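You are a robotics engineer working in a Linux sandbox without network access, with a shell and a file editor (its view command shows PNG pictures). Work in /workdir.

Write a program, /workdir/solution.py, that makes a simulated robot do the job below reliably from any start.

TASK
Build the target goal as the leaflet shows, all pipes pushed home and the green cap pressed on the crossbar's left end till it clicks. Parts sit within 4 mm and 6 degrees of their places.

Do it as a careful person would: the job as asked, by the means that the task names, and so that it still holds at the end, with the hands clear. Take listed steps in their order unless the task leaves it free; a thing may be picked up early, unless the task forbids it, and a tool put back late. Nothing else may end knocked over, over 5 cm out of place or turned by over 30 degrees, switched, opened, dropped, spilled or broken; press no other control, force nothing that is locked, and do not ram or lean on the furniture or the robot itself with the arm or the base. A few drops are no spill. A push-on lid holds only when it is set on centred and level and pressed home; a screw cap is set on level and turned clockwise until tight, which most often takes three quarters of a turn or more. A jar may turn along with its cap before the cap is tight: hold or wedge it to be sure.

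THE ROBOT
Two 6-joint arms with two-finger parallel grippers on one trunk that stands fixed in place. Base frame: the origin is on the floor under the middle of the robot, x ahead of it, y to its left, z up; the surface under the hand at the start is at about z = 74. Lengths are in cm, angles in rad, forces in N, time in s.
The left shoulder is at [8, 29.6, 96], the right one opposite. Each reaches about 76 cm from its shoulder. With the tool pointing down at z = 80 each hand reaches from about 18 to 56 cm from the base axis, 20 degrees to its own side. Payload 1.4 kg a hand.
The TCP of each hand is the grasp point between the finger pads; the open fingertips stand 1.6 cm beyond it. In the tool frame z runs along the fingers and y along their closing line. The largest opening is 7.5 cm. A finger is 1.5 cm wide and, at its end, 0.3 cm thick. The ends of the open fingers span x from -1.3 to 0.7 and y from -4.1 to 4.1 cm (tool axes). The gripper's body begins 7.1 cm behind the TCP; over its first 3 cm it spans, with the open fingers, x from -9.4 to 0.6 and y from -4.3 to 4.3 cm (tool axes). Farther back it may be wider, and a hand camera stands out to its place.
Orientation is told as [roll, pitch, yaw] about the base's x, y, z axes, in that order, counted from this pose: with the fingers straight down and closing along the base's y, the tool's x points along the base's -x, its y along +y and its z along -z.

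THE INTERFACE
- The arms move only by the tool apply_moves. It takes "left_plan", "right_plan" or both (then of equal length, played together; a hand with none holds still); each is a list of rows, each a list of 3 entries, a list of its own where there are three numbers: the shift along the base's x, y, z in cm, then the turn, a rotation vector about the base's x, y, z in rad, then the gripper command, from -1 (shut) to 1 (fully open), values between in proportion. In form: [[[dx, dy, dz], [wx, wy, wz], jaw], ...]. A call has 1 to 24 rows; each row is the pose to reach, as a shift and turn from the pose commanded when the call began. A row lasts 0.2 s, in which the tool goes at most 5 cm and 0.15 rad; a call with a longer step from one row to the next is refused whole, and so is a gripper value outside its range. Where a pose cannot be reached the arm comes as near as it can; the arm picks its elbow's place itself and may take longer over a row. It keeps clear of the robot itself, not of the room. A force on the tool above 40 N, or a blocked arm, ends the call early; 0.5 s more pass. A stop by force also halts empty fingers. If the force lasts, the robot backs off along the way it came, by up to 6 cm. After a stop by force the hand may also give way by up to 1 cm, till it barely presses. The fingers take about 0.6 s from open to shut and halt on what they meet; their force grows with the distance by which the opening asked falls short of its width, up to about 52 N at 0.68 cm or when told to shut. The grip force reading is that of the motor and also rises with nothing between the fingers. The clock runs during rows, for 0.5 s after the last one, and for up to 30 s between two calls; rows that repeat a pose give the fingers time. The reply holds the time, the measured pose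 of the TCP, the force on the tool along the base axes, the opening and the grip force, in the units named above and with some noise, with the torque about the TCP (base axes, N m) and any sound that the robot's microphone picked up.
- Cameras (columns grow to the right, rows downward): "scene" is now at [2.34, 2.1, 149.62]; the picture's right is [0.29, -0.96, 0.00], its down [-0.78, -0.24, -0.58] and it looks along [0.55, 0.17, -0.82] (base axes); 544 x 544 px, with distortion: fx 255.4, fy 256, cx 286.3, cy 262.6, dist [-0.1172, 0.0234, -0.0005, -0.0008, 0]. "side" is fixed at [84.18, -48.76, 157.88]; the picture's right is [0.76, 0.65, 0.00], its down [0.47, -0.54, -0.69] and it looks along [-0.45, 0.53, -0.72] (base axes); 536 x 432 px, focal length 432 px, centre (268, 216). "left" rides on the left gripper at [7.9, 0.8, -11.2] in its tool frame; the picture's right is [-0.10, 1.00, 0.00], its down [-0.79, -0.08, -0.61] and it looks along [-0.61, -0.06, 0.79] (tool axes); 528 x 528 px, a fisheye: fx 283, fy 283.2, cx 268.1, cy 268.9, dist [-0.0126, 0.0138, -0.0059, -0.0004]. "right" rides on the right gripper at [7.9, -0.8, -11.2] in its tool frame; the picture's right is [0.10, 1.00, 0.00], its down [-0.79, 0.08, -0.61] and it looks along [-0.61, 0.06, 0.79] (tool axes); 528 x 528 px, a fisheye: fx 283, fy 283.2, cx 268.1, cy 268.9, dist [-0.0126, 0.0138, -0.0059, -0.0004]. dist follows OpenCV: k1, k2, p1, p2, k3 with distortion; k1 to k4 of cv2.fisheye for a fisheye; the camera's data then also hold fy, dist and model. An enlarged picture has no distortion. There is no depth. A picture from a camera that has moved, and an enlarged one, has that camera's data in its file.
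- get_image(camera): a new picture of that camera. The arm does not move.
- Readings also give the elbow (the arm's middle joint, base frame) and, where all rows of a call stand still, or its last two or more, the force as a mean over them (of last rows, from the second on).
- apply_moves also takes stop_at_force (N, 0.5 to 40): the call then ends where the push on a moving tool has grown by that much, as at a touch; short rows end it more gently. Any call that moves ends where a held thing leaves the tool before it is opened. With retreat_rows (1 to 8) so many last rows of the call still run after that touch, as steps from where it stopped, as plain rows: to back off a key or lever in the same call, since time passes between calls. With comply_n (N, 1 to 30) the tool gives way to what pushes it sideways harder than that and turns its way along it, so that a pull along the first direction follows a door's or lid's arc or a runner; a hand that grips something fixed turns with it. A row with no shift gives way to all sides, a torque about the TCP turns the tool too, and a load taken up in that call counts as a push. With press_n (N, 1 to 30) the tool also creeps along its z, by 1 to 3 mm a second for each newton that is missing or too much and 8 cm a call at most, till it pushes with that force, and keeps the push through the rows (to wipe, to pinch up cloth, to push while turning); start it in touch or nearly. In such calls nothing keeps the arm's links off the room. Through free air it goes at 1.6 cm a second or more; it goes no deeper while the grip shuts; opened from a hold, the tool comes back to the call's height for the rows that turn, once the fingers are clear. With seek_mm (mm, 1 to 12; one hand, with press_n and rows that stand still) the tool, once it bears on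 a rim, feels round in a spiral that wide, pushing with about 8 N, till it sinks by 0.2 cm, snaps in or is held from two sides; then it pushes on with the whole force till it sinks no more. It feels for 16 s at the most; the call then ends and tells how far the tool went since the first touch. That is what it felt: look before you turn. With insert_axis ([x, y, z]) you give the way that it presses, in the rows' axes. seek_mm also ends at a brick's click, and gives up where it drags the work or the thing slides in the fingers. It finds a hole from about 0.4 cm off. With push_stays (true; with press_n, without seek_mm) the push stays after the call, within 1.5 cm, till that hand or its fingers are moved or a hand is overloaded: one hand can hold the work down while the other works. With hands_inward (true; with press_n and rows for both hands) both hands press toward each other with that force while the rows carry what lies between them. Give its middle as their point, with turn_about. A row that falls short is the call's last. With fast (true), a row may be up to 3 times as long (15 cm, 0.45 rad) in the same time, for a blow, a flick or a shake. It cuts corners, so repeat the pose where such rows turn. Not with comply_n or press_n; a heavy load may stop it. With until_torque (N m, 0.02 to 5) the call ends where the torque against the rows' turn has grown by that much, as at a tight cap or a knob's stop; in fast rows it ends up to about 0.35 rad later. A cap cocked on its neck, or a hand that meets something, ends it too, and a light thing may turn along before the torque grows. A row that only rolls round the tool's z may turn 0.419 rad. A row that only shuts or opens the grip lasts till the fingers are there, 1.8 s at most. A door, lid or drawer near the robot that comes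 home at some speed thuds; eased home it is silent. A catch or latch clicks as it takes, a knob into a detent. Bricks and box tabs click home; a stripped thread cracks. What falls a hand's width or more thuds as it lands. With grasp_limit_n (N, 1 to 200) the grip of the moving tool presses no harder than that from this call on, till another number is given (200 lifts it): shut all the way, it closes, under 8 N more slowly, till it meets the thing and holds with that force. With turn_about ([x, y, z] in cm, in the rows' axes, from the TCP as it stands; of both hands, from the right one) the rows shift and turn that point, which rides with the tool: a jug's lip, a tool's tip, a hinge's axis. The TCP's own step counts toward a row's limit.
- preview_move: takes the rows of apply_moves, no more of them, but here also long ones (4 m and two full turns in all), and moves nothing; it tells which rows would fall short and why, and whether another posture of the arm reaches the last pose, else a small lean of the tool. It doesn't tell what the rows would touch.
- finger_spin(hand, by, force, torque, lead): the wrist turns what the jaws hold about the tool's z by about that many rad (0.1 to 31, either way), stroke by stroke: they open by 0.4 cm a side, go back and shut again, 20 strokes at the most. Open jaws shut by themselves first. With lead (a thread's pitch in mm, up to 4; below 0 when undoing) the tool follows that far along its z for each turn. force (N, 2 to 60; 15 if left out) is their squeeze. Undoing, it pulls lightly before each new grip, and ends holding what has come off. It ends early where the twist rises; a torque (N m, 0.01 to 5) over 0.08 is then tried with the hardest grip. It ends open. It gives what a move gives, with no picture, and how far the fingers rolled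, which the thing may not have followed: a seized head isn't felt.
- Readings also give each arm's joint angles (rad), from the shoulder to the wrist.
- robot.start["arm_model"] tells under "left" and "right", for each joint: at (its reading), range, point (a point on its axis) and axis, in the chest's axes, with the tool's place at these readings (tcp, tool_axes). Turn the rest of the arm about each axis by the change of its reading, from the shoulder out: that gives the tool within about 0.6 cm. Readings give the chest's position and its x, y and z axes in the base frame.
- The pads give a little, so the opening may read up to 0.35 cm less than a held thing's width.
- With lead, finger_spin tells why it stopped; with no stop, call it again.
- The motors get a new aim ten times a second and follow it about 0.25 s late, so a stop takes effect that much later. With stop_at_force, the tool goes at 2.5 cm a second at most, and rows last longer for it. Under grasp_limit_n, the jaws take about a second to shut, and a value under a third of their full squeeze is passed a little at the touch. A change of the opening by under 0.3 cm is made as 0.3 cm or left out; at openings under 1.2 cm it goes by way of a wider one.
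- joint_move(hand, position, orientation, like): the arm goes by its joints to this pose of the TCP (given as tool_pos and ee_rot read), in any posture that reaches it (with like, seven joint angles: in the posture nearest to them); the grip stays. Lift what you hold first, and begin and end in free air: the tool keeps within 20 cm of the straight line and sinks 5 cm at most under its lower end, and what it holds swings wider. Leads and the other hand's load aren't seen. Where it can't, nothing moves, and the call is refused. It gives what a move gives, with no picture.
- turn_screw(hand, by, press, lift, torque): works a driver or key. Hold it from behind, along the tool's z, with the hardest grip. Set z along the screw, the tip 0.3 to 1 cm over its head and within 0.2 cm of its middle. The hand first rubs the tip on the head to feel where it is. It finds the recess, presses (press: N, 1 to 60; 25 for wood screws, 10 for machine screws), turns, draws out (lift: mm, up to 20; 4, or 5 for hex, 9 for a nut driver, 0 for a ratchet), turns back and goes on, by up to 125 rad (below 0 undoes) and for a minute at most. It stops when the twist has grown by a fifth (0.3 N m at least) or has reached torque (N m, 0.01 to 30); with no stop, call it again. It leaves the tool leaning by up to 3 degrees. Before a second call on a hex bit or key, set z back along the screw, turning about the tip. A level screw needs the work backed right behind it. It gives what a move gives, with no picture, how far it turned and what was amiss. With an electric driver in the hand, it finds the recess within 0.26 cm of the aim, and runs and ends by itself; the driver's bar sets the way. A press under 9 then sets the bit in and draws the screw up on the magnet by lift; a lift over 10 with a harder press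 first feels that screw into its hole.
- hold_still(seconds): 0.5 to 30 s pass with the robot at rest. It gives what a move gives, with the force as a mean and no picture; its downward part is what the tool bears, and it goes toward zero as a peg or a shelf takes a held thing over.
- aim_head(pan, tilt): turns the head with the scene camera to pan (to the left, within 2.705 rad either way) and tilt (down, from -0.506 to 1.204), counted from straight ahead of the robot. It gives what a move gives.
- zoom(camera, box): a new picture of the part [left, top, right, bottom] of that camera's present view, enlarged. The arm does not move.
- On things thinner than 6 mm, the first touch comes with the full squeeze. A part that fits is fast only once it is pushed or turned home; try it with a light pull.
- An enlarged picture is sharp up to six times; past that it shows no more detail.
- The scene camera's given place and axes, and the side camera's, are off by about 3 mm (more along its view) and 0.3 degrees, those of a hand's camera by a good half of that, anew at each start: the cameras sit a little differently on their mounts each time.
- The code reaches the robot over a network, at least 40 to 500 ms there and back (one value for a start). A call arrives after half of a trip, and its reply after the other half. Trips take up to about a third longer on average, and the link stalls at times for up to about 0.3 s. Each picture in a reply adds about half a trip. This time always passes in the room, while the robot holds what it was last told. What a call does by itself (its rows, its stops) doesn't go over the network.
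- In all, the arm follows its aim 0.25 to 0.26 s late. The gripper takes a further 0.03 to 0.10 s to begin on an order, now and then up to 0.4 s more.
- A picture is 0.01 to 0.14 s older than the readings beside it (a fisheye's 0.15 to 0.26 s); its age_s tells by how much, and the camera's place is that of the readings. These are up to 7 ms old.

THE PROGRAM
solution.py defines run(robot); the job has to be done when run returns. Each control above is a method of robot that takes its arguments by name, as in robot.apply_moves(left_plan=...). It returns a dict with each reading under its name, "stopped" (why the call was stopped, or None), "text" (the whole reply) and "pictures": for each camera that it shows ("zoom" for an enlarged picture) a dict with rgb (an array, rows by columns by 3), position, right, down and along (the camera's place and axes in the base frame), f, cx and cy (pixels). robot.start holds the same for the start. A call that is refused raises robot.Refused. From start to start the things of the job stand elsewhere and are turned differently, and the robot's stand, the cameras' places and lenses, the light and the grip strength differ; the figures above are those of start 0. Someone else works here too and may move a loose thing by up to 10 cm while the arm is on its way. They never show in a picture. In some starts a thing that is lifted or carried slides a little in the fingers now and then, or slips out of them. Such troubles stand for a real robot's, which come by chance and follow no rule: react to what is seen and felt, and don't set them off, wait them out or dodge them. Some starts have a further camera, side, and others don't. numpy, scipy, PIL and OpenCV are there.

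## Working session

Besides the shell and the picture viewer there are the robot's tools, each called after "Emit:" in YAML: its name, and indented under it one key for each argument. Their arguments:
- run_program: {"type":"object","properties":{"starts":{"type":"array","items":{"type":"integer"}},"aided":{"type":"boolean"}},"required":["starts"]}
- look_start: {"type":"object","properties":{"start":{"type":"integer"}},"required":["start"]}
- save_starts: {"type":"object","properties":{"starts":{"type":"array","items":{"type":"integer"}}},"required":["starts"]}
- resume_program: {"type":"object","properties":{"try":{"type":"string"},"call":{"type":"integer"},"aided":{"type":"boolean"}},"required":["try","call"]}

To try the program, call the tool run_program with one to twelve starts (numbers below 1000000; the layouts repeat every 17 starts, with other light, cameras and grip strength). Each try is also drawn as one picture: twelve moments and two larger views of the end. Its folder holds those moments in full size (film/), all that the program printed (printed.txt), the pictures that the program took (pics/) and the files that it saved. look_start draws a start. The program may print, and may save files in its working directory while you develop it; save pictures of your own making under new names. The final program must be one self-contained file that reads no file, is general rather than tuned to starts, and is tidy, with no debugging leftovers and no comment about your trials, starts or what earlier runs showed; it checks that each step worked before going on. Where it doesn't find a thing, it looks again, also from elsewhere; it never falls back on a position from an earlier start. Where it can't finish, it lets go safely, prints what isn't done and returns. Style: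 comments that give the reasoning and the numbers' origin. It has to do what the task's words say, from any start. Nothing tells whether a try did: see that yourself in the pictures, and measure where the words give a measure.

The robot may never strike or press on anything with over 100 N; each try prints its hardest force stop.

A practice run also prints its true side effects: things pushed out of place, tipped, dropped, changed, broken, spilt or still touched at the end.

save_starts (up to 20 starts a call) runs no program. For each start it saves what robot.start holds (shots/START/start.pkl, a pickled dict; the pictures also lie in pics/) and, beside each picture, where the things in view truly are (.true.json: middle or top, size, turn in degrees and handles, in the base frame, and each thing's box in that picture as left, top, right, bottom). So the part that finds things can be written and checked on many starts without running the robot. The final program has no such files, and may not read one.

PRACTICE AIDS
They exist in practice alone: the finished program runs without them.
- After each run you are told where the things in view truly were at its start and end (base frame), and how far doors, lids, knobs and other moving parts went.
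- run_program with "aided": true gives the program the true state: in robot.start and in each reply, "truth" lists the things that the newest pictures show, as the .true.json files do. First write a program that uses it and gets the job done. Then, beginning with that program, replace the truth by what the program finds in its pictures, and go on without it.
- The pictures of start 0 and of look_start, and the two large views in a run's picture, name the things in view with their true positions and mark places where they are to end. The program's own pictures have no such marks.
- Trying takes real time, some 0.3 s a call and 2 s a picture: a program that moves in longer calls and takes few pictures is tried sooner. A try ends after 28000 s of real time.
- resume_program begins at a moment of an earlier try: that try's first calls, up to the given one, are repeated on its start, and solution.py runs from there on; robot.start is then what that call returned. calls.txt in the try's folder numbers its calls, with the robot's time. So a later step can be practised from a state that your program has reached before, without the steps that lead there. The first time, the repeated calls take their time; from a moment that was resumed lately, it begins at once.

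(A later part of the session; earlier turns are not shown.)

```bash
cd /workdir && cat src/70_plan.py src/60_room.py
```

```text
# ======================================================================================
# Planning: clear paths, grasps, and the way of a part from hand to hand to its seat.
# ======================================================================================

CLUTTER = 77.0               # top of the trays' rims, cradles and holders
UNSEEN = box((15, 100), (-80, 80), (TABLE, 86.5))    # as high as the tallest part stands
STANDOFF = 4.5               # a hand comes straight in from this far, and leaves so
FINGER_ROOM = 1.8            # by this much the fingers are opened wider than a part
REGRASP = 3.0                # the cost of a change of grasp; an easy posture costs about 0.5


def cheapest_path(costs, true_cost):
    """The cheapest path from node 0 to node 1. The given costs are hopeful; an edge's true
    cost is only worked out once it lies on the best path."""
    checked = set()
    while True:
        total, before = dijkstra(costs, indices=0, return_predecessors=True)
        if np.isinf(total[1]):
            return None
        path = [1]
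        while path[0] != 0:
            path.insert(0, int(before[path[0]]))
        fresh = [edge for edge in itertools.pairwise(path) if edge not in checked]
        if not fresh:
            return path
        for edge in fresh:
            checked.add(edge)
            costs[edge] = true_cost(*edge)
            if np.isinf(costs[edge]):
                break


@functools.lru_cache
def fingers_skin(opening):
    return skin_of(fingers_shape(opening), 1.8)


def backed(tool, by=STANDOFF):
    return tool @ shift(-by * Z)


class Planner(Room):
    def obstacles(self, skip=(), arms=()):
        """Parts at rest, the robot's body and the named arms with their loads, as (pose, solids)."""
        parts = [p for p in self.parts if p.known or p.hints]       # a lost part may still be there
        parts = [p for p in parts if p not in skip and (p.holder is None or p.holder in arms)]
        fixed = ROBOT_BODY if self.known else ROBOT_BODY + [UNSEEN]
        return ([(p.pose, p.solids) for p in parts] + [(np.eye(4), fixed)] + self.stands
                + [body for arm in arms for body in arm.bodies()])

    def clearance(self, arm, q, opening, obstacles, load=None):
        """For each posture, the gap to the nearest obstacle (3 cm at most), and the height of
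        the lowest point. `load` gives the points of a held part in the tool frame."""
        tips = fingers_skin(round(opening, 1))
        tips = tips if load is None else np.vstack([tips, load])
        points = [apply(arm.tool_at(q), np.vstack([tips, arm.palm_skin]))]
        radii = [np.zeros(len(tips)), np.full(len(arm.palm_skin), 0.5)]
        for a, b, radius in arm.limbs(q):
            n = int(norm(b[0] - a[0]) / 4) + 2
            points.append(np.linspace(a, b, n, axis=1)[:, 1:])
            radii.append(np.full(n - 1, radius + 0.7))
        points, radii = np.concatenate(points, axis=1), np.concatenate(radii)
        # The wall on the left stands at least a hand's width beyond the parts.
        wall = max([50] + [p.centre[1] + 11 for p in self.known if p.holder is None])
        gaps = np.minimum(wall - points[..., 1], np.where(radii > 0, points[..., 2] - CLUTTER, 3))
        gaps = np.minimum(gaps - radii, 3)
        low, high = (points - radii[:, None]).min(axis=(0, 1)), (points + radii[:, None]).max(axis=(0, 1))
        radii, squares = np.broadcast_to(radii, gaps.shape), np.sum(points ** 2, axis=2)
        for T, solids in obstacles:
            for solid in solids:
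                centre, reach = apply(T, solid.centre), solid.reach + 3
                if norm(centre - np.clip(centre, low, high)) < reach:
                    near = squares - 2 * points @ centre + centre @ centre < (reach + radii) ** 2
                    if near.any():
                        distance = solid.distance(apply(inv(T), points[near])) - radii[near]
                        gaps[near] = np.minimum(gaps[near], distance)
        return np.c_[gaps.min(axis=1), points[..., 2].min(axis=1)]

    def travel(self, arm, goal):
        """Takes an arm to a posture along a path that is clear of everything."""
        if arm.adrift:
            self.resync(arm)
        obstacles = self.obstacles(arms=[self.other(arm)])
        load = apply(arm.part.value, arm.part.skin) if arm.part else None
        opening = arm.opening if arm.part else max(arm.opening, arm.jaw)
        ends = np.array([arm.q, goal])
        at_ends = self.clearance(arm, ends, opening, obstacles, load)

        def clear(q, wanted):
            """Near the ends a path may be as tight as they are."""
            away = norm((q[:, None] - ends) * LEVERS, axis=2)
            needed = np.minimum((at_ends - 0.25 + 0.1 * away[..., None]).min(axis=1), wanted)
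            return np.all(self.clearance(arm, q, opening, obstacles, load) >= needed, axis=1)

        for count, wanted in ((0, (2.5, 81)), (70, (2.2, 81)), (250, (1.0, 79))):
            shares = np.clip(self.rng.uniform(-0.25, 1.25, (count, 1)), 0, 1)
            # Leaning the shoulder back or stretching the elbow lifts the hand.
            stray = self.rng.normal((0, -0.25, -0.15, 0.15, 0, 0), (0.2, 0.25, 0.3, 0.35, 0.3, 0.4), (count, 6))
            nodes = ends[0] + shares * (ends[1] - ends[0]) + stray * self.rng.uniform(0.1, 1.3, (count, 1))
            nodes = np.vstack([ends, nodes[arm.leeway(nodes) > 0.1]])
            nodes = nodes[clear(nodes, wanted) | (np.arange(len(nodes)) < 2)]
            lengths = norm((nodes[:, None] - nodes) * LEVERS, axis=2) + 1

            def true_length(i, j):
                line = np.linspace(nodes[i], nodes[j], int(lengths[i, j] / 1.5) + 2)
                return lengths[i, j] if clear(line, wanted).all() else np.inf

            if path := cheapest_path(lengths, true_length):
                marks = np.r_[0, np.cumsum(lengths[path[:-1], path[1:]])]
                shares = np.linspace(0, 1, int(marks[-1] / 3.2) + 4)[1:]
                eased = marks[-1] * (shares - 0.7 * np.sin(2 * np.pi * shares) / (2 * np.pi))
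                eased = np.sort(np.r_[eased, marks[1:-1]])
                return self.follow(arm, np.array([np.interp(eased, marks, q) for q in nodes[path].T]).T)
        raise Setback(f"no clear path for the {arm.name} arm")

    def park(self, arm, high=False):
        """Draws an arm back over its own shoulder; raised high, it hides nothing from the head."""
        goal = np.array([-0.15, -0.6, 1.2 if high else 1.9, 1.2, np.pi / 2, 0])
        if np.abs(arm.q - goal).max() > 0.1:
            self.travel(arm, goal)

    def stance(self, arm, part, grasp, T, lift, obstacles, floor=0.0, spare=0.14, push=0.0):
        """The cost of holding a part with a grasp at pose T, of moving it by `lift` from there and
        of pushing it the other way; and the twin of the pose that does it best."""
        tools = T @ part.kind.twins @ grasp.tool
        way = np.linspace(0 * lift, lift, int(norm(lift) / 4) + 2)
        q = arm.posture_for(np.stack([shift(by) @ tools for by in way] + [backed(tools)], 1))
        strain = arm.strain(q[:, 0], -push * unit(lift), T[:3, 3])
        pushing = q[:, 0] + strain
        leeway = np.minimum(arm.leeway(q).min(axis=1), arm.leeway(pushing) + 0.1)
        costs = (grasp.cost + 0.15 / np.maximum(leeway, 0.01) + 0.1 * np.abs(q[:, 0, 4] - np.pi / 2)
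                 + norm(strain, axis=1))
        # The robot refuses a command that would take the hand into its body, even as a push.
        refused = distance_to(ROBOT_BODY, apply(arm.tool_at(pushing), arm.outline)).min(axis=1) < 3
        order = [k for k in np.argsort(costs) if leeway[k] > spare and not refused[k]]
        for some in (order[:4], order[4:]):
            if some:
                room = self.clearance(arm, q[some].reshape(-1, 6), grasp.width + FINGER_ROOM, obstacles)
                gaps, lowest = room.reshape(len(some), -1, 2).min(axis=1).T
                total = costs[some] + 0.4 / np.maximum(gaps, 0.01) + np.maximum(floor + 0.3 - lowest, 0)
                total[(gaps < 2 * spare) | (lowest < floor - 0.7)] = np.inf
                if np.isfinite(total.min()):
                    return total.min(), part.kind.twins[some[total.argmin()]]
        return np.inf, None

    def meeting(self, giver, part, held, grasp):
        """The cost of passing a part to the other hand, the giver's posture for it, and the twin
        of the part to which the new grasp applies."""
        taker = self.other(giver)
        relative = inv(held.tool) @ part.kind.twins @ grasp.tool
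        gaps = np.full(len(relative), 2.0)
        for arms, widths, poses in (((giver, taker), (held.width, grasp.width), relative),
                                    ((taker, giver), (grasp.width, held.width), inv(relative))):
            still, moving = (round(width + FINGER_ROOM, 1) for width in widths)
            points = np.vstack([fingers_skin(moving), arms[1].palm_skin])
            for by in (0, STANDOFF):
                live = gaps > 0.3
                distances = distance_to(arms[0].palm + fingers_shape(still), apply(backed(poses[live], by), points))
                gaps[live] = np.minimum(gaps[live], distances.min(axis=1))
        twins = np.flatnonzero(gaps > 0.3)
        offers = self.offers(giver)
        tools = giver.tool_at(offers)[:, None] @ relative[twins]
        q = taker.posture_for(np.stack([tools, backed(tools)], 2))
        leeway = np.minimum(taker.leeway(q).min(axis=2), giver.leeway(offers)[:, None])
        costs = 0.3 / np.maximum(leeway, 0.01) + 0.8 / gaps[twins] + (tools[..., 2, 3] - 90) / 30
        obstacles, load = self.obstacles(skip=[part]), apply(inv(held.tool), part.skin)
        for flat in np.argsort(costs, axis=None)[:12]:
            i, k = np.unravel_index(flat, costs.shape)
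            if leeway[i, k] < 0.2:
                break
            if (self.clearance(giver, offers[i:i + 1], held.width, obstacles, load) < (2.5, 81)).any():
                continue
            around = obstacles + giver.bodies(offers[i])[1:]
            if (self.clearance(taker, q[i, k], grasp.width + FINGER_ROOM, around) > (1.5, 80)).all():
                if self.clearance(giver, offers[i:i + 1], held.width, taker.bodies(q[i, k, 0])[1:])[0, 0] > 1:
                    return costs[i, k], offers[i], part.kind.twins[twins[k]]
        return np.inf, None, None

    @functools.lru_cache
    def offers(self, arm):
        """Random easy postures that hold something out between the two shoulders."""
        rng = np.random.default_rng(1)
        places = rng.uniform((25, -10, 86), (46, 10, 112), (12000, 3))
        tools = pose(places, Rotation.from_quat(rng.normal(size=(len(places), 4))).as_matrix())
        q = arm.inverse(np.stack([tools, backed(tools)], 1))
        return q[arm.leeway(q).min(axis=1) > 0.25, 0][:500]

    def useful_grasps(self, part):
        """The grasps in which only the fingers' pads meet the part."""
        result = []
        for grasp in part.kind.grasps:
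            fingers = fingers_skin(round(grasp.width + FINGER_ROOM, 1))
            tools = np.array([backed(grasp.tool, by) for by in (0, 2, STANDOFF)])
            if (distance_to(part.solids, apply(tools, fingers)).min() > 0.3
                    and distance_to(self.left.palm, apply(inv(tools), part.skin)).min() > 0.8):
                result.append(grasp)
        return result

    def route(self, part, seat):
        """The next move on the cheapest way of a part to its seat:
        ("pick", arm, grasp, twin), ("pass", posture, grasp, twin), ("put", pose) or ("fit", twin)."""
        holds = [(arm, grasp) for arm in self.arms for grasp in self.useful_grasps(part)]
        spots = self.free_spots(part, UPRIGHT) if part.reach < 6.2 and "target" not in part.name else []
        nodes = [part.holder and (part.holder, Grasp(inv(part.value), part.holder.width, 0)), None, *holds, *spots]
        obstacles = self.obstacles(skip=[part])
        costs, moves = np.full((len(nodes),) * 2, np.inf), {}
        in_hand = [i for i, node in enumerate(nodes) if isinstance(node, tuple)]
        for i in in_hand:
            arm, grasp = nodes[i]
            spare = 0.14 if i else 0.08
            if not part.holder:
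                costs[0, i], twin = self.stance(arm, part, grasp, part.pose, self.lift(part), obstacles, self.floor(part))
                moves[0, i] = "pick", arm, grasp, twin
            if arm.name in seat.hands:
                costs[i, 1], twin = self.stance(arm, part, grasp, seat.pose, seat.lift, obstacles, 0, spare, seat.force)
                moves[i, 1] = "fit", twin
            for j in in_hand:
                if j and nodes[j][0] is not arm:
                    costs[i, j] = REGRASP + 2 + nodes[j][1].cost
            for j, spot in enumerate(spots, 2 + len(holds)):
                cost, twin = self.stance(arm, part, grasp, spot, 3 * Z, obstacles, TABLE + 0.9, spare)
                if twin is not None:
                    costs[i, j], costs[j, i] = cost + REGRASP, cost if i else np.inf
                    moves[i, j] = "put", spot @ twin

        def true_cost(i, j):
            if i in in_hand and j in in_hand:
                cost, posture, twin = self.meeting(nodes[i][0], part, nodes[i][1], nodes[j][1])
                moves[i, j] = "pass", posture, nodes[j][1], twin
                return costs[i, j] + max(cost - 1.8, 0)
            return costs[i, j]

        path = cheapest_path(costs, true_cost)
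        if path is None:
            raise Setback(f"no way to bring the {part.name} to its place")
        return moves[0, path[1]]

    @staticmethod
    def lift(part):
        """How a part is lifted clear of its pegs, holder or cradles."""
        return Z * (8 if part.name == "net" else 4.5)

    @staticmethod
    def floor(part):
        """The height of the table or tray on which a part lies."""
        return min(apply(part.pose, part.skin)[:, 2].min(), TRAY)

    def free_spots(self, part, rest):
        """Poses on the bare table in front of the frame where a part can be set down."""
        points = apply(rest, part.skin)
        rest = shift((*-apply(rest, part.middle)[:2], TABLE - points[:, 2].min())) @ rest
        yaws = (0,) if part.round and abs(rest[2, 2]) > 0.5 else (-45, 0, 45, 90)
        for x, y in itertools.product((-14, -17, -11), (0, 4, -4)):
            spots = [pose((*self.frame.centre[:2] + (x, y), 0), rot(Z * yaw * DEG)) @ rest for yaw in yaws]
            spots = [spot for spot in spots if all(distance_to(solids, apply(inv(T) @ spot, part.skin)).min() > 2
                                                   for T, solids in self.obstacles(skip=[part]))]
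            if spots:
                return spots
        return []

    def viewpoint(self, arm, point, avoid, also=(), lowest=80):
        """A posture from which an arm's camera sees a point well, if possible from a direction
        across `avoid`. The arm keeps clear of `also` too, and above the height `lowest`."""
        yaw, dip, distance, up, aside = np.array(list(itertools.product(
            np.arange(-150, 151, 15) * DEG, np.array([12, 25, 40, 60]) * DEG, (19, 25, 33, 44),
            (-0.15, 0.25), (-0.45, 0, 0.45)))).T
        # The line of sight passes the fingertips on the camera's side, so they hide nothing.
        sights = tool_axes(yaw, np.pi / 2 - dip)
        R = sights @ spin(-Y, up) @ spin(X, aside)
        eyes = point - distance[:, None] * sights[..., 2]
        q = arm.posture_for(pose(eyes - R @ arm.camera.value[:3, 3], R))
        leeway = arm.leeway(q)
        costs = distance / 25 + 0.1 / np.maximum(leeway, 0.01) + np.abs(dip - 0.4) + 0.3 * np.abs(aside)
        costs += 2.5 * (sights[..., 2] @ unit(avoid)) ** 2
        costs += self.setbacks * np.cos(2 * yaw + 4 * dip + self.rng.uniform(0, 7)) / 4     # try elsewhere
        obstacles = self.obstacles(arms=[self.other(arm)]) + list(also)
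        order = [k for k in np.argsort(costs) if leeway[k] > 0.12]
        for first in range(0, len(order), 30):
            some = order[first:first + 30]
            for k, room in zip(some, self.clearance(arm, q[some], arm.jaw, obstacles)):
                # The point lies within a part, so test the sight of places just in front of it.
                marks = point + np.array([(0, 0, -3.5), (1, 1.3, -3.5), (1, -1.3, -3.5), (-1, 0, -3.5)]) @ sights[k].T
                if (room > (2.4, lowest)).all() and not hidden(marks, eyes[k], [(*o, 0.2) for o in obstacles]).any():
                    return q[k]
        return None


# ======================================================================================
# The room: where things are, as the cameras tell it.
# ======================================================================================

ROBOT_BODY = [box((-20, 15.5), (-46, 46), (0, 88)), Tube((0, 0, 80), (0, 0, 160), 4)]   # platform, mast
PLACES = np.array(list(itertools.product(range(14, 96), range(-72, 73), [0.0])))    # all within reach


class Room(Rig):
    def __init__(self, robot):
        super().__init__(robot)
        pictures = robot.start["pictures"]
        self.rng = np.random.default_rng(0)
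        self.head = Node(self.belief, camera_pose(pictures["scene"]), np.zeros(6))
        self.scene = Node(self.belief, np.eye(4), sigmas((0.3, 0.3, 0.5), 0.3 * DEG), self.head)
        self.cameras = {"scene": self.scene, "left": self.left.camera, "right": self.right.camera}
        self.lenses = {name: Lens(pictures[name]) for name in self.cameras}
        self.balances = {name: white_balance(pictures[name]) for name in self.cameras}
        self.parts = [Part(self.belief, name, kind) for name, kind in kit()]
        self.leaflet, *self.pieces = self.parts
        self.frame = self.pieces[0]
        self.frame.fitted = True
        self.supports = {}       # each part's cradles or holder, which stay when it is taken

    @property
    def known(self):
        return [part for part in self.parts if part.known and (self.frame.known or not part.fitted)]

    @property
    def stands(self):
        return [stand for stands in self.supports.values() for stand in stands]

    def blockers(self, camera):
        """All that can hide something from a camera: (owner, pose, solids, growth)."""
        result = [(part, part.pose, part.solids, 0.03) for part in self.known]
        result += [(None, *fixed, 0) for fixed in self.stands + [(np.eye(4), ROBOT_BODY[:1])]]
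        for arm in self.arms:
            gripper, limbs = arm.bodies()
            result += [(arm, *gripper, 0.3), (arm, *limbs, 0.5)]
            if camera is arm.camera:     # a camera doesn't hide anything from itself
                result[-2] = arm, gripper[0], gripper[1][:3] + gripper[1][5:], 0.25
        return result

    def snap(self, name, points=None, margin=1.0):
        """A new view from a camera, enlarged to the points and so many cm around them."""
        camera, lens = self.cameras[name], self.lenses[name]
        half = np.inf
        if points is not None:
            local = apply(inv(camera.pose), points)
            uv = lens.project(local)
            inside = lens.shows(uv)
            if inside.any():
                low, high = uv[inside].min(axis=0), uv[inside].max(axis=0)
                half = (high - low).max() / 2 + margin * lens.f[0] / norm(local, axis=1).mean()
        if half > 0.27 * lens.size[0]:
            picture = self.robot.get_image(camera=name)["pictures"][name]
        else:
            half = int(max(half, lens.size[0] / 12))     # sharp up to six times
            u, v = np.clip((low + high) / 2, half, lens.size - half).astype(int).tolist()
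            picture = self.robot.zoom(camera=name, box=[u - half, v - half, u + half, v + half])["pictures"]["zoom"]
        if name == "scene":
            self.head.value = camera_pose(picture)
        return View(picture, camera, self.balances[name])

    def study(self, views, parts):
        """Fits parts to views taken from where the cameras now are; returns each one's Fit."""
        parts = [p for p in parts if any(v.shows(v.pixels(apply(p.pose, p.skin))).any() for v in views)]
        return fit(self.belief, views, parts, self.blockers, self.rng)

    def visible(self, camera, points, ignore=()):
        """Which points nothing hides from a camera."""
        return ~hidden(points, camera.pose[:3, 3], [b[1:] for b in self.blockers(camera) if b[0] not in ignore])

    def in_sight(self, view, part):
        """The share of a part that a view shows."""
        points = apply(part.pose, part.skin)
        return np.mean(view.shows(view.pixels(points)) & self.visible(view.camera, points, [part]))

    def refit(self, views, parts, unsettle):
        """As study(), but a fit can lock on to the wrong edges, and things do shift. So it supposes
        in turn hardly any shift, a common one and a big one, and keeps what suits best."""
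        saved, trials = self.belief.save(), []
        for scale, handicap, enough in ((0.15, 0, 1.15), (1, 0.02, 0.8), (6, 0.2, 0)):
            self.belief.restore(saved)
            unsettle(scale)
            results = self.study(views, parts)
            share, worst, _ = overall(results.values())
            trials.append((share + worst / 2 - handicap, self.belief.save(), results))
            score, state, results = max(trials, key=first)
            if score > enough or not results:
                break
        self.belief.restore(state)
        return results

    def orient(self, view, parts):
        """Finds where a camera is among parts that rest, allowing for a nudge to the frame."""
        def unsettle(scale):
            self.frame.loosen(np.array([0.15, 0.15, 0.01]) * scale, Z * 0.6 * DEG * scale)
            if view.camera is not self.scene:
                view.camera.parent.loosen(WANDER[:3] * scale, WANDER[3:] * scale)

        return self.refit([view], parts, unsettle)

    def locate(self, views, part):
        """Measures where a part is among others; returns the Fit of the part."""
        for view in views:
            self.orient(view, [other for other in self.known if other is not part])
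        return overall(self.refit(views, [part], part.unsettle).values())

    def guesses(self, view, part, rest):
        """Tries a part that rests this way at all places that show its colour, and at all turns.
        Returns the poses that suit a view best, each with its cost."""
        lying = abs(rest[2, 2]) < 0.5
        floor = (TABLE + TRAY) / 2 if part.kind.grasps else TABLE
        height = CRADLE if part.is_pipe and lying else floor - apply(rest, part.skin)[:, 2].min()
        pivot = apply(rest, part.solids[0].centre)
        rest, marks = shift((*-pivot[:2], height)) @ rest, PLACES + Z * (pivot[2] + height)
        uv = view.pixels(marks)
        keep = view.shows(uv)
        if not keep.any():
            return []
        scale = view.f[0] / norm(marks[keep].mean(axis=0) - view.eye)     # pixels per cm
        coloured = cv2.dilate(view.colour(part.colour), np.ones((int(1.5 * scale) + 1,) * 2))
        keep &= coloured.ravel()[view.index(uv)] > 0.5
        places = PLACES[keep][self.visible(view.camera, marks[keep])]
        # Within a cell of 20 cm, the outline looks much the same everywhere.
        cells = [places[(places // 20 == cell).all(axis=1)] for cell in np.unique(places // 20, axis=0)]
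        middle = PLACES[np.argmin(norm(uv - view.size / 2, axis=1))]
        radius = norm(apply(rest, part.skin)[:, :2], axis=1).max()
        turns = 1 if part.round and not lying else int(6 + 3 * radius) * 2 + 1
        trials = []
        for T in pose(R=spin(Z, np.arange(turns) * 2 * np.pi / turns)) @ rest:
            edges = Edges(view, part, T=shift(middle) @ T, spacing=scale * part.reach / 12)
            pick = self.rng.permutation(np.flatnonzero(edges.outline))[:60]
            if len(pick):
                trials += [trial for cell in cells for trial in best_places(edges, pick, T, cell, scale)]
        best = []
        for cost, T in sorted(trials, key=first)[:400]:
            gaps = (gap(B @ shift(part.middle), T @ shift(part.middle)) for _, B in best)
            if len(best) < 6 and not any(distance < 2.5 and angle < 1.2 for distance, angle in gaps):
                best.append((cost, T))
        return best

    def suppose(self, part, T, view):
        """Puts a part near a pose and fits it to a view; returns how convincing that is, 0 to 1."""
        part.place(inv(view.camera.pose) @ T, view.camera)     # a guess shares its camera's errors
        part.attach(None)
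        part.loosen((0.6, 0.6, 3), (0.3, 0.3, 0.6 / part.reach), shift(part.centre))
        # The frame stands on the table, a part there or on a tray, and a lost one on anything.
        height, tilt = (0.9 if part.hints else 0.3, 0.01) if part.kind.grasps else (0.08, 1e-4)
        motion = adjoint(shift(-part.centre)) @ part.motion()
        self.belief.observe(motion[2:5], np.zeros(3), (height, tilt, tilt))
        part.known = True
        if part.hints and part.kind.grasps:      # it may lie aslant
            results = self.refit([view], [part], lambda k: part.loosen(0, k * DEG * (X + Y), shift(part.centre)))
        else:
            self.note_support(part)
            results = self.study([view], [part])
        result = results.get(part, Fit(0, 0, 0))
        edges = Edges(view, part, [b[1:] for b in self.blockers(view.camera) if b[0] is not part], spacing=3)
        rim = edges.outline
        others = [p for p in self.known if p is not part and not (p.fitted and part.hints)]
        if result.share <= FITS or rim.sum() < 10 or any(part.pierces(p) or p.pierces(part) for p in others):
            return 0
        contrast = edges.contrast(edges.uv[None, rim], 3, rim)[0]
        seen = self.in_sight(view, part)
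        return (np.mean([*result[:2], contrast.mean(), worst_side(contrast, edges.normal[rim])])
                * min(0.4 + seen, 0.85 + 0.15 * seen))

    def search(self, part, views, least):
        """Looks for a part in some views, and marks it as known if it scores at least so much."""
        rests = part.kind.rests if part.hints else part.kind.rests[:1]
        guesses = sorted([(*guess, view) for view in views for rest in rests
                          for guess in self.guesses(view, part, rest)], key=first)
        guesses = guesses[:9] + [(0, T, view) for T in part.hints for view in views]
        if part.name == "crossbar":
            guesses += [(0, T @ turn(Y * np.pi, part.middle), view) for _, T, view in guesses[:2]]
        saved, supports, trials = self.belief.save(), self.supports.copy(), []
        for _, T, view in guesses:
            score = self.suppose(part, T, view)
            far = min((norm(T[:3, 3] - hint[:3, 3]) for hint in part.hints), default=0)
            trials.append((score - min(far / 400, 0.1), part.pose, view))
            self.belief.restore(saved)
            part.known, self.supports = False, supports.copy()
        score, *best = max(trials, key=first, default=[0])
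        part.known = score > least and self.suppose(part, *best) > 0

    def search_all(self, parts, views):
        """Clear finds are taken first, so that a short pipe isn't seen in a piece of a longer one."""
        for least, part in itertools.product((0.58, 0.35), parts):
            if not part.known:
                self.search(part, views, least)

    def note_support(self, part):
        """Cradles and holders look just like the tray, so their places follow from the parts'."""
        T = part.pose
        if "target" in part.name:
            self.supports[part] = [(pose(T[:3, 3] * (1, 1, 0), rot(Z * heading(T[:3, 0]))), holder_shape())]
        elif part.is_pipe:
            inset = 4.2 if part.name == "crossbar" else 2.0
            self.supports[part] = [(pose(apply(T, Z * at) * (1, 1, 0), rot(Z * heading(T[:3, 2]))), cradle_shape())
                                   for at in (inset, 2 * part.middle[2] - inset)]
```

```bash
cd /workdir && cat src/50_arm.py src/45_kinematics.py src/20_parts.py
```

```text
# ======================================================================================
# The arms. Each joint is a soft spring with dry friction, so the program keeps its own
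# account of the joint angles that it has commanded, and leads each joint by its friction.
# ======================================================================================

STIFFNESS = np.array([80, 80, 80, 10, 10, 10.0])     # N m per rad, from pushes on the table
# Friction makes a moving joint trail its command: rad at no load, and more per N m of weight.
FRICTION = np.array([[8.9, 7.5, 8.0, 12.7, 15.0, 16.0], [0, 1.75, 1.32, 8.5, 20, 0]]) / 1000
DROOP = np.array([0, -0.31, -0.39, -0.8, -10, 0]) / 1000     # rad per N m, whichever way it goes
SCATTER = np.array([2.1, 3.4, 5.0, 3.6, 2.4, 2.5]) / 1000   # of where a moved joint comes to rest
PLAY = np.array([0.145, 0.045, 0.01, 0.055, 0.075, 0.065]) * DEG   # between motor and link
LEVERS = np.array([45, 45, 35, 24, 20, 12.0])        # about how far a rad moves the hand
WANDER = sigmas(0.07, 0.12 * DEG)    # what the model of an arm's errors leaves unexplained
FULL_OPENING = 7.5


class Setback(Exception):
    """A move or step did not work out; it may on another try."""


class Arm(Chain):
    """Where a hand truly is. `value` holds the arm's errors, which the filter learns: a small
    motion each of base and tool, and for each joint an offset, a gain, its sag and its play."""

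    def __init__(self, belief, start, name):
        model = start["arm_model"][name]
        super().__init__(model, np.array(start["chest position"]))
        self.belief, self.name = belief, name
        self.command = self.motors = self.first = np.array(model["at"])[JOINTS]
        self.adrift = False              # a stop has changed the command to something unknown
        self.slack = np.zeros(6)         # where each motor is in its play, from -1 to 1
        self.sticking = np.zeros((2, 6))     # friction met lately beyond the model's, down and up
        self.value = np.vstack([np.zeros((5, 6)), -PLAY])
        self.slot = belief.add(self, np.r_[sigmas(0.4, 0.012), sigmas(0.3, 0.02),
                                           np.repeat([0.03, 0.008, 0.004, 0.0005], 6)])
        self.hand = Node(belief, np.eye(4), WANDER, self)
        mount = inv(self.forward(self.motors)) @ camera_pose(start["pictures"][name])
        self.camera = Node(belief, mount, sigmas(0.17, 0.17 * DEG), self.hand)
        self.palm = palm_shape(mount)
        self.palm_skin = skin_of(self.palm, 2.5)
        self.outline = np.vstack([self.palm[0].corners, self.palm[-1].b, 1.6 * Z])
        self.jaw = FULL_OPENING          # the opening asked for
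        self.part, self.width = None, 0.0    # what it holds, and how wide that is
        self.anchor = self.motors        # the posture in which it took hold
        self._pose = None, None
        self.read(start)

    @staticmethod
    def moved(value, step):
        return value + step.reshape(6, 6)

    def causes(self, q, slack):
        return np.array([np.ones(6), q - self.first, self.weight(q), slack])

    def read(self, reply):
        motors = np.array(reply[self.name + "_joint angles"])[JOINTS]
        change, self.motors = motors - self.motors, motors
        self.slack = np.clip(self.slack + change / PLAY, -1, 1)
        self.present_causes = self.causes(motors, self.slack)
        self.opening = reply[self.name + "_opening"]
        self.force = np.array(reply.get(self.name + "_mean force", reply[self.name + "_force"]))
        if change.any():
            self.hand.fade(np.exp(-0.04 - 2 * norm(change)), WANDER)
            self.sticking *= np.exp(-2 * norm(change))

    @property
    def q(self):
        """The true angles of the links."""
        return self.motors + np.sum(self.present_causes * self.value[2:], axis=0)

    def motors_for(self, q, slack):
        return q - np.sum(self.causes(q + self.motors - self.q, slack) * self.value[2:], axis=0)

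    def _errors(self):
        base, tool = self.value[:2]
        return shift(base[:3]) @ turn(base[3:], self.base), pose(tool[:3], rot(tool[3:]))

    @property
    def pose(self):
        key = self.value.tobytes() + self.present_causes.tobytes()
        if self._pose[0] != key:
            base, tool = self._errors()
            self._pose = key, base @ self.forward(self.q) @ tool
        return self._pose[1]

    def tool_at(self, q):
        base, tool = self._errors()
        return base @ self.forward(q) @ tool @ self.hand.value

    def posture_for(self, T):
        base, tool = self._errors()
        return self.inverse(inv(base) @ T @ inv(tool @ self.hand.value))

    def twists(self, q, about):
        """Shift of a point of the hand, and its turn, per turn of each joint."""
        _, points, axes = self.links(q)
        return np.concatenate([np.cross(axes, about - points), axes], -1).swapaxes(-1, -2)

    def motion(self):
        G, twists = np.zeros((6, len(self.belief.P))), self.twists(self.q, np.zeros(3))
        G[:, self.slot] = np.hstack([adjoint(shift(self.base)), adjoint(self.pose),
                                     *(twists * cause for cause in self.present_causes)])
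        return G

    def bodies(self, q=None):
        """The gripper and the limbs, each as a pose and solids."""
        q = self.q if q is None else q
        limbs = [Tube(a - unit(b - a) * r * 0.8, b + unit(b - a) * r * 0.8, r) for a, b, r in self.limbs(q)]
        return [(self.tool_at(q), self.palm + fingers_shape(round(self.opening, 1))), (np.eye(4), limbs)]

    def holds(self):
        """Whether the fingers have stopped at the width of the part; the pads give a little."""
        return abs(self.opening + 0.1 - self.width) < 0.45

    def aim(self, motors, way=0):
        """The command that takes joints to these readings going up (1) or down (-1), or holds them (0)."""
        weight = self.weight(motors)
        friction = FRICTION[0] + FRICTION[1] * np.abs(weight) + np.where(way < 0, *self.sticking)
        return motors + DROOP * weight + way * friction

    def strain(self, q, force, at):
        """What to add to the commands so that the hand pushes with this force at a point."""
        return force @ self.twists(q, at)[..., :3, :] / 100 / STIFFNESS


class Rig:
    """The robot: both arms, and the calls that move them."""

    def __init__(self, robot):
        self.robot, self.belief = robot, Belief()
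        self.left, self.right = self.arms = [Arm(self.belief, robot.start, n) for n in ("left", "right")]
        self.sounds = []
        self.setbacks = 0        # in the present step

    def other(self, arm):
        return self.right if arm is self.left else self.left

    def read(self, reply):
        for arm in self.arms:
            arm.read(reply)
        self.sounds += [word for word in ("click", "thud") if word in reply["text"]]
        return reply

    def send(self, commands, **options):
        """Plays joint commands, equally many for each arm named, as rows of tool poses."""
        plans = {arm: np.vstack([arm.command, rows]) for arm, rows in commands.items()}
        steps = [[gap(A, B) for A, B in itertools.pairwise(arm.forward(rows))] for arm, rows in plans.items()]
        pieces = (np.array(steps) / (4.4, 0.13)).max(axis=(0, 2)).astype(int) + 1   # a row's limits
        for arm, rows in plans.items():
            plans[arm] = np.vstack([np.linspace(a, b, n + 1)[1:] for a, b, n in zip(rows, rows[1:], pieces)])
        for first in range(0, pieces.sum(), 24):
            arguments = {}
            for arm, rows in plans.items():
                start, rows = arm.forward(arm.command), rows[first:first + 24]
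                arguments[arm.name + "_plan"] = [
                    [(T[:3, 3] - start[:3, 3]).tolist(), rotvec(T[:3, :3] @ start[:3, :3].T).tolist(),
                     float(2 * arm.jaw / FULL_OPENING - 1)] for T in arm.forward(rows)]
                arm.command = rows[-1]
            reply = self.read(self.robot.apply_moves(**arguments, **options))
            if reply["stopped"] or "out of reach" in reply["text"]:
                for arm in plans:
                    arm.command, arm.adrift = arm.motors, True
                raise Setback(reply["stopped"] or "the arm fell short")

    def follow(self, arm, postures):
        """Moves through link postures, a row each, and leaves the joints without strain."""
        postures = np.atleast_2d(postures)
        steps = np.diff(np.vstack([arm.q, postures]), axis=0)
        ways = np.sign(steps) * (np.abs(steps) > 1e-4)
        slack, rows = arm.slack, [arm.aim(arm.motors, 0.7 * ways[0])]
        for q, way in zip(postures, ways):
            slack = np.where(way == 0, slack, way)
            motors = arm.motors_for(q, slack)
            rows.append(arm.aim(motors, way))
        before = arm.motors
        self.send({arm: rows + [rows[-1], arm.aim(motors)]})
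        # A joint that stuck, or fell short by more than chance, is led farther next time.
        short = (motors - arm.motors) * way
        short *= np.abs(short) / (np.abs(short) + 2 * SCATTER) + 0.5 * (np.abs(arm.motors - before) < 0.0015)
        arm.sticking = np.clip(arm.sticking + short * [way < 0, way > 0], -FRICTION[0], 2 * FRICTION[0])

    def glide(self, arm, goal, step=1.5):
        """Moves the tool along a straight line, by `step` a row."""
        start = arm.hand.pose
        length, angle = gap(start, goal)
        n = int(max(length / step, angle / 0.08)) + 1
        postures = arm.posture_for(np.array([between(start, goal, (k + 1) / n) for k in range(n)]))
        if arm.leeway(postures).min() < min(0, arm.leeway(arm.q)):
            raise Setback("a straight move is out of reach")
        self.follow(arm, postures)

    def grip(self, arm, opening, squeeze=200):
        arm.jaw = min(opening, FULL_OPENING)
        self.send({arm: [arm.aim(arm.motors)] * 5}, grasp_limit_n=squeeze)

    def resync(self, arm):
        """Makes the command known again after a stop: joint_move sets it outright."""
        T = arm.forward(arm.motors)
        angles = Rotation.from_matrix(T[:3, :3] @ DOWN).as_euler("xyz")
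        like = np.insert(arm.motors, 2, 0)
        command = arm.motors
        self.read(self.robot.joint_move(hand=arm.name, position=T[:3, 3].tolist(),
                                        orientation=angles.tolist(), like=like.tolist()))
        arm.command, arm.adrift = command, False


# ======================================================================================
# The arms' kinematics, for arrays of postures at once. The link lengths are those of
# robot.start["arm_model"].
# ======================================================================================

JOINTS = [0, 1, 3, 4, 5, 6]          # the third of the seven listed joints is a dummy
SHOULDER_OUT, UPPER_ARM, FOREARM, WRIST_LINK = 2.0, 26.4, np.array([24.5, 0, 6.0]), 7.4
WRIST = np.array([-4.4, 0, -16.63])  # where the last two axes cross, in the tool frame
DOWN = np.diag([-1.0, 1.0, -1.0])    # tool axes with the fingers straight down
AHEAD = rot(-Y * np.pi / 2) @ DOWN   # and with the fingers straight ahead


def tool_axes(yaw=0.0, pitch=0.0):
    """A positive pitch swings the fingers from straight down to ahead."""
    return spin(Z, yaw) @ spin(-Y, pitch) @ DOWN


class Chain:
    def __init__(self, model, chest):
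        self.base = chest + np.array([*model["point"][0][:2], model["point"][1][2]])
        self.side = np.sign(self.base[1])
        self.low, self.high = np.array(model["range"])[JOINTS].T
        # A straight elbow and a wrist bent square steer badly, so both are left out.
        self.low[2], self.low[4], self.high[4] = 0.4, 0.2, np.pi - 0.2

    def links(self, q):
        """The tool's pose, and a point on each joint's axis with its direction."""
        q = np.moveaxis(q, -1, 0)
        plane = spin(Z, -self.side * q[0])
        fore = plane @ spin(Y, q[1] + q[2] - np.pi / 2)
        link = fore @ spin(Y, q[3])
        palm = link @ spin(Z, self.side * (q[4] - np.pi / 2))
        R = palm @ spin(X, -self.side * q[5]) @ AHEAD
        shoulder = self.base + plane[..., 0] * SHOULDER_OUT
        elbow = shoulder + (plane @ spin(Y, q[1]))[..., 2] * UPPER_ARM
        knuckle = elbow + fore @ FOREARM
        wrist = knuckle + link[..., 0] * WRIST_LINK
        points = [self.base + 0 * wrist, shoulder, elbow, knuckle, wrist, wrist]
        axes = [-self.side * plane[..., 2], *[plane[..., 1]] * 3,
                self.side * link[..., 2], -self.side * palm[..., 0]]
        return pose(wrist - R @ WRIST, R), np.stack(points, -2), np.stack(axes, -2)

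    def forward(self, q):
        return self.links(q)[0]

    def inverse(self, T):
        """Joint angles, elbow up, for a tool pose. Out of reach, the elbow comes out straight."""
        R = T[..., :3, :3]
        x, y, z = np.moveaxis(T[..., :3, 3] + R @ WRIST - self.base, -1, 0)
        yaw = np.arctan2(y, x)
        M = spin(Z, -yaw) @ R @ AHEAD.T
        dip = np.arctan2(-M[..., 2, 0], M[..., 0, 0])
        out, up = np.hypot(x, y) - SHOULDER_OUT - WRIST_LINK * np.cos(dip), z + WRIST_LINK * np.sin(dip)
        a, b = UPPER_ARM, norm(FOREARM)
        bend = np.arccos(np.clip((out ** 2 + up ** 2 - a * a - b * b) / (2 * a * b), -1, 1))
        shoulder = np.arctan2(out, up) - np.arctan2(b * np.sin(bend), a + b * np.cos(bend))
        elbow = bend + np.arctan2(FOREARM[2], FOREARM[0])
        return np.stack([-self.side * yaw, shoulder, elbow, dip - shoulder - elbow + np.pi / 2,
                         np.pi / 2 + self.side * np.arcsin(np.clip(M[..., 1, 0], -1, 1)),
                         self.side * np.arctan2(M[..., 1, 2], M[..., 1, 1])], -1)

    def leeway(self, q):
        """How far the joint nearest to a limit is from it."""
        return np.minimum(q - self.low, self.high - q).min(axis=-1)

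    def weight(self, q):
        """Torque of the arm's weight about each joint (N m), from rough masses (kg)."""
        T, points, axes = self.links(q)
        masses = ((1.4, (points[1] + points[2]) / 2, 1), (1.0, (points[2] + points[3]) / 2, 2),
                  (0.4, points[3], 2), (0.4, points[4] + 4 * self.side * axes[4], 3),
                  (1.0, apply(T, (-4.4, 0, -11)), 5))
        return sum(0.098 * kg * np.sum(np.cross(Z, at - points) * axes, axis=1) * (np.arange(6) <= last)
                   for kg, at, last in masses)

    def limbs(self, q):
        """Rods (end, end, radius) that enclose the arm as far as the wrist."""
        _, points, axes = self.links(q)
        _, shoulder, elbow, knuckle, wrist, _ = np.moveaxis(points, -2, 0)
        crook = elbow + 0.2 * (knuckle - elbow + np.cross(knuckle - elbow, axes[..., 1, :]))
        motor = wrist + 6.0 * self.side * axes[..., 4, :]
        return [(shoulder, elbow, 4.8), (elbow, crook, 4.8), (crook, knuckle, 3.8),
                (knuckle, motor, 4.0), (motor, wrist, 3.8)]


# ======================================================================================
# The kit. Sizes are measured from enlarged pictures. Each part has its origin in the
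# middle of its underside as it is fitted, with z up, y to the left and x to the back.
# ======================================================================================

TABLE = 74.0                 # height of the table top, from the robot's description
TRAY = 74.6                  # floor of the two trays
CRADLE = 76.83               # axis of a pipe on its cradles
PIPE, PIPE_BORE = 1.065, 0.78         # radii of half-inch pipe
FITTING, FITTING_BORE = 1.415, 1.18   # radii of sockets, caps and the tees' stems
HALF_WIDTH, HALF_DEPTH = 12.5, 6.0    # from the frame's middle to its four sockets
SOCKET_TOP, SOCKET_FLOOR = 5.86, 2.87
PLATE = 0.35                 # top of the frame's green plate
SLOT_X, SLOT_PITCH, SLOT_TOP = -0.5, 6.8, 2.15
SHORT, LONG = 12.97, 16.97   # lengths of the pipes
BAR_SHAFT, BAR = 31.3, 33.35  # the crossbar up to its collar, and with it
CAP_HEIGHT, CAP_DEPTH = 2.0, 1.8
NET_HEIGHT, PAD_HEIGHT = 8.0, 10.97
TEE_AXIS, TEE_HALF, TEE_DEPTH = 3.88, 2.19, 2.4
DISC = 2.7                   # radius of a target
TARGET_HEIGHT = {"yellow": 7.7, "blue": 11.7, "orange": 7.7}   # leaflet, left to right


def frame_shape():
    w, d, h, stub = HALF_WIDTH, HALF_DEPTH, FITTING, 3.4
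    solids = [box((-7.2, d), (-w, w), (0, PLATE), "green"),
              Tube((d, stub - w, h), (d, w - stub, h), PIPE, "white", ends=(False, False))]
    for side in (1, -1):
        y = side * w
        solids += [Tube((stub - d, y, h), (d - stub, y, h), PIPE, "white", ends=(False, False)),
                   Tube((d, y, h), (d, y - side * stub, h), FITTING, "white", ends=(False, True))]
        for x in (d, -d):
            end = x - np.sign(x) * stub
            solids += [Tube((x, y, 0), (x, y, SOCKET_TOP), FITTING, "white", FITTING_BORE),
                       Tube((x, y, 0.1), (x, y, SOCKET_FLOOR), FITTING - 0.1),
                       Tube((x, y, h), (end, y, h), FITTING, "white", ends=(False, True))]
    for y in (SLOT_PITCH, 0, -SLOT_PITCH):
        for dx, dy in ((0.83, 1.13), (0.44, 0.74)):      # the block, and the slot in it
            solids.append(box((SLOT_X - dx, SLOT_X + dx), (y - dy, y + dy), (PLATE, SLOT_TOP), "black"))
    return solids


def pipe_shape(length):
    return [Tube((0, 0, 0), (0, 0, length), PIPE, "white", PIPE_BORE)]


def bar_shape():
    """The crossbar runs along its z from the free end to the collar."""
    return [Tube((0, 0, 0), (0, 0, BAR_SHAFT), PIPE, "white", PIPE_BORE, (True, False)),
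            Tube((0, 0, BAR_SHAFT), (0, 0, BAR), FITTING, "white")]


def cap_shape(colour):
    """The low dome on top has no edge of its own, so the model ends at the shoulder."""
    return [Tube((0, 0, 0), (0, 0, CAP_HEIGHT), FITTING, colour)]


def pad_shape():
    return [Tube((0, 0, 0), (0, 0, PAD_HEIGHT), 1.99, "red", 1.33)]


def tee_shape():
    return [Tube((0, 0, 0), (0, 0, TEE_AXIS - 1.1), FITTING, "white", FITTING_BORE, (True, False)),
            Tube((0, -TEE_HALF, TEE_AXIS), (0, TEE_HALF, TEE_AXIS), 1.47, "white", 1.28)]


def net_shape():
    rail = (1.42 - HALF_WIDTH, HALF_WIDTH - 1.42)
    sleeves = [Tube((0, y, 0), (0, y, NET_HEIGHT), 1.46, "black", 1.29) for y in (HALF_WIDTH, -HALF_WIDTH)]
    rails = [box((-0.25, 0.25), rail, zs, "black") for zs in ((0, 0.8), (NET_HEIGHT - 0.8, NET_HEIGHT))]
    return sleeves + rails + [box((-0.05, 0.05), rail, (0.8, NET_HEIGHT - 0.8))]


def target_shape(colour):
    """A disc with a white ring on each face, on a stem with a tapered tip."""
    middle = TARGET_HEIGHT[colour] - DISC
    stem = box((-0.4, 0.4), (-0.7, 0.7), (0.26, middle - DISC + 0.1)).corners
    tip = itertools.product((-0.27, 0.27), (-0.57, 0.57), [0])
    return [Tube((-0.4, 0, middle), (0.4, 0, middle), DISC, colour, chamfer=0.1),
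            Tube((-0.43, 0, middle), (0.43, 0, middle), 1.76, "white", 1.1),
            Hull([*tip, *stem, middle * Z], colour)]


def leaflet_shape():
    """An A3 sheet that leans back by 30 degrees."""
    sheet = box((0, 0.2), (-21, 21), (0, 29.7)).corners
    return [Hull(apply(turn(Y * 30 * DEG), sheet), "white")]


@functools.cache
def cradle_shape():
    return [box((-0.9, 0.9), ys, (TRAY, top))
            for ys, top in (((-2.3, 2.3), 75.7), ((1.2, 2.1), 77.1), ((-2.1, -1.2), 77.1))]


@functools.cache
def holder_shape():
    return [box((-0.9, 0.9), (-1.2, 1.2), (TABLE, 76.6))]


def palm_shape(lens):
    """The gripper without fingers, in its tool frame: slide, motor, plug, stalk and camera."""
    back = apply(lens, -2.3 * Z)
    return [box((-9.4, 0.6), (-4.3, 4.3), (-9.3, -7.1)), Tube((-4.4, 0, -9.3), (-4.4, 0, -19.5), 3.0),
            box((-9.4, -7), (-1.5, 1.5), (-12.5, -9.3)),
            Tube((-1.4, 0, -12.5), back, 0.7), Tube(apply(lens, -0.4 * Z), back, 1.45)]


@functools.lru_cache
def fingers_shape(opening):
    outline = [(0.6, 0, 1.5), (0.6, 0.3, 1.5), (-0.4, 0, 1.6), (-0.4, 0.3, 1.6),
               (-1.5, 0, -7.1), (0.4, 2.6, -6.1), (0.4, 2.6, -7.1),
               (-7.4, 0, -6.1), (-7.4, 0, -7.1), (-8.4, 2.6, -6.1), (-8.4, 2.6, -7.1)]
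    return [Hull([(x, side * (opening / 2 + y), z) for x, y, z in outline]) for side in (1, -1)]


# The tool's pose in a part's frame, the part's width there, and how little it is liked.
Grasp = namedtuple("Grasp", "tool width cost")
# What like parts share: their solids, the turns that leave them looking the same, their
# grasps, the ways that they can rest (first as they are laid out) and the squeeze in N.
Kind = namedtuple("Kind", "solids twins grasps rests squeeze")

UPRIGHT, LYING, SIDEWAYS, UPSIDE_DOWN = (turn(v * np.pi) for v in (0 * Z, Y / 2, X / 2, Y))
ROUND = pose(R=spin(Z, np.arange(0, 360, 15) * DEG))
TWO_WAYS = ROUND[::12]


def grasps(width, heights, pitches, yaws=(0,), bite=0.0, cost=0.0):
    """Grasps on a part's z axis, which passes `bite` beyond the TCP."""
    return [Grasp(pose(Z * height, tool_axes(yaw * DEG, pitch * DEG)) @ shift((0.2, 0, -bite)),
                  width, cost + (pitch / 120) ** 2)
            for height, pitch, yaw in itertools.product(heights, pitches, yaws)]


def either_end(length):
    return np.concatenate([ROUND, ROUND @ turn(Y * np.pi, Z * length / 2)])


def pipe_kind(length):
    heights = np.linspace(length / 2, length - 1.7, 3)
    return Kind(pipe_shape(length), either_end(length),
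                grasps(2 * PIPE, heights, range(-90, 91, 15)), [LYING, UPRIGHT], 200)


def cap_kind(colour):
    held = grasps(2 * FITTING, [1.25], range(-60, 61, 15), bite=0.75)
    from_below = grasps(2 * FITTING, [1.0], range(90, 271, 30), bite=0.9, cost=1)
    return Kind(cap_shape(colour), ROUND, held + from_below, [UPRIGHT, LYING, UPSIDE_DOWN], 200)


def target_kind(colour):
    middle = TARGET_HEIGHT[colour] - DISC
    by_rim = grasps(2 * DISC, [middle], range(-15, 61, 15))
    by_faces = grasps(0.8, [middle + 1], range(-75, 76, 25), [90], cost=1.5)
    from_flat = grasps(2 * DISC, [middle], (-90, -60, 75, 90, 120), bite=1.3, cost=1)
    return Kind(target_shape(colour), TWO_WAYS, by_rim + by_faces + from_flat, [UPRIGHT, LYING], 200)


def tee_kind():
    by_ends = grasps(2 * TEE_HALF, [TEE_AXIS], range(-90, 121, 15), bite=-0.1)
    across = grasps(2.94, [TEE_AXIS], range(-90, 91, 15), [90])
    by_stem = grasps(2 * FITTING, [1.3], (60, 90, 120, 150), range(0, 180, 30), bite=0.8, cost=1)
    return Kind(tee_shape(), TWO_WAYS, by_ends + across + by_stem, [UPRIGHT, LYING, SIDEWAYS], 200)


def net_kind():
    on_sleeve = grasps(2.92, (4.0, 6.0), range(15, 91, 15), range(30, 151, 15), bite=0.3)
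    held = [g._replace(tool=shift(-HALF_WIDTH * Y) @ g.tool) for g in on_sleeve]
    return Kind(net_shape(), TWO_WAYS, held, [UPRIGHT, LYING], 200)


def kit():
    """The names and kinds of all things, those first that are the hardest to mistake."""
    bar = Kind(bar_shape(), ROUND,
               grasps(2 * FITTING, [BAR - 0.8], range(-90, 91, 15), bite=0.7)
               + grasps(2 * PIPE, (17, 20, 23), (-120, -105, -90, -60, -45, 45, 60, 75, 90, 105, 120)),
               [LYING], 200)
    pad = Kind(pad_shape(), either_end(PAD_HEIGHT),
               grasps(3.98, (5.5, 7.5, 9.5), range(-90, 91, 15)), [UPRIGHT, LYING], 15)
    return [("leaflet", Kind(leaflet_shape(), ROUND[:1], [], [UPRIGHT], 0)),
            ("frame", Kind(frame_shape(), ROUND[:1], [], [UPRIGHT], 0)),
            ("net", net_kind()), *[(colour + " target", target_kind(colour)) for colour in TARGET_HEIGHT],
            *[("pad", pad)] * 2, *[("short pipe", pipe_kind(SHORT))] * 2, ("crossbar", bar),
            *[("long pipe", pipe_kind(LONG))] * 2, *[("tee", tee_kind())] * 2,
            ("green cap", cap_kind("green")), *[("black cap", cap_kind("black"))] * 2]
```

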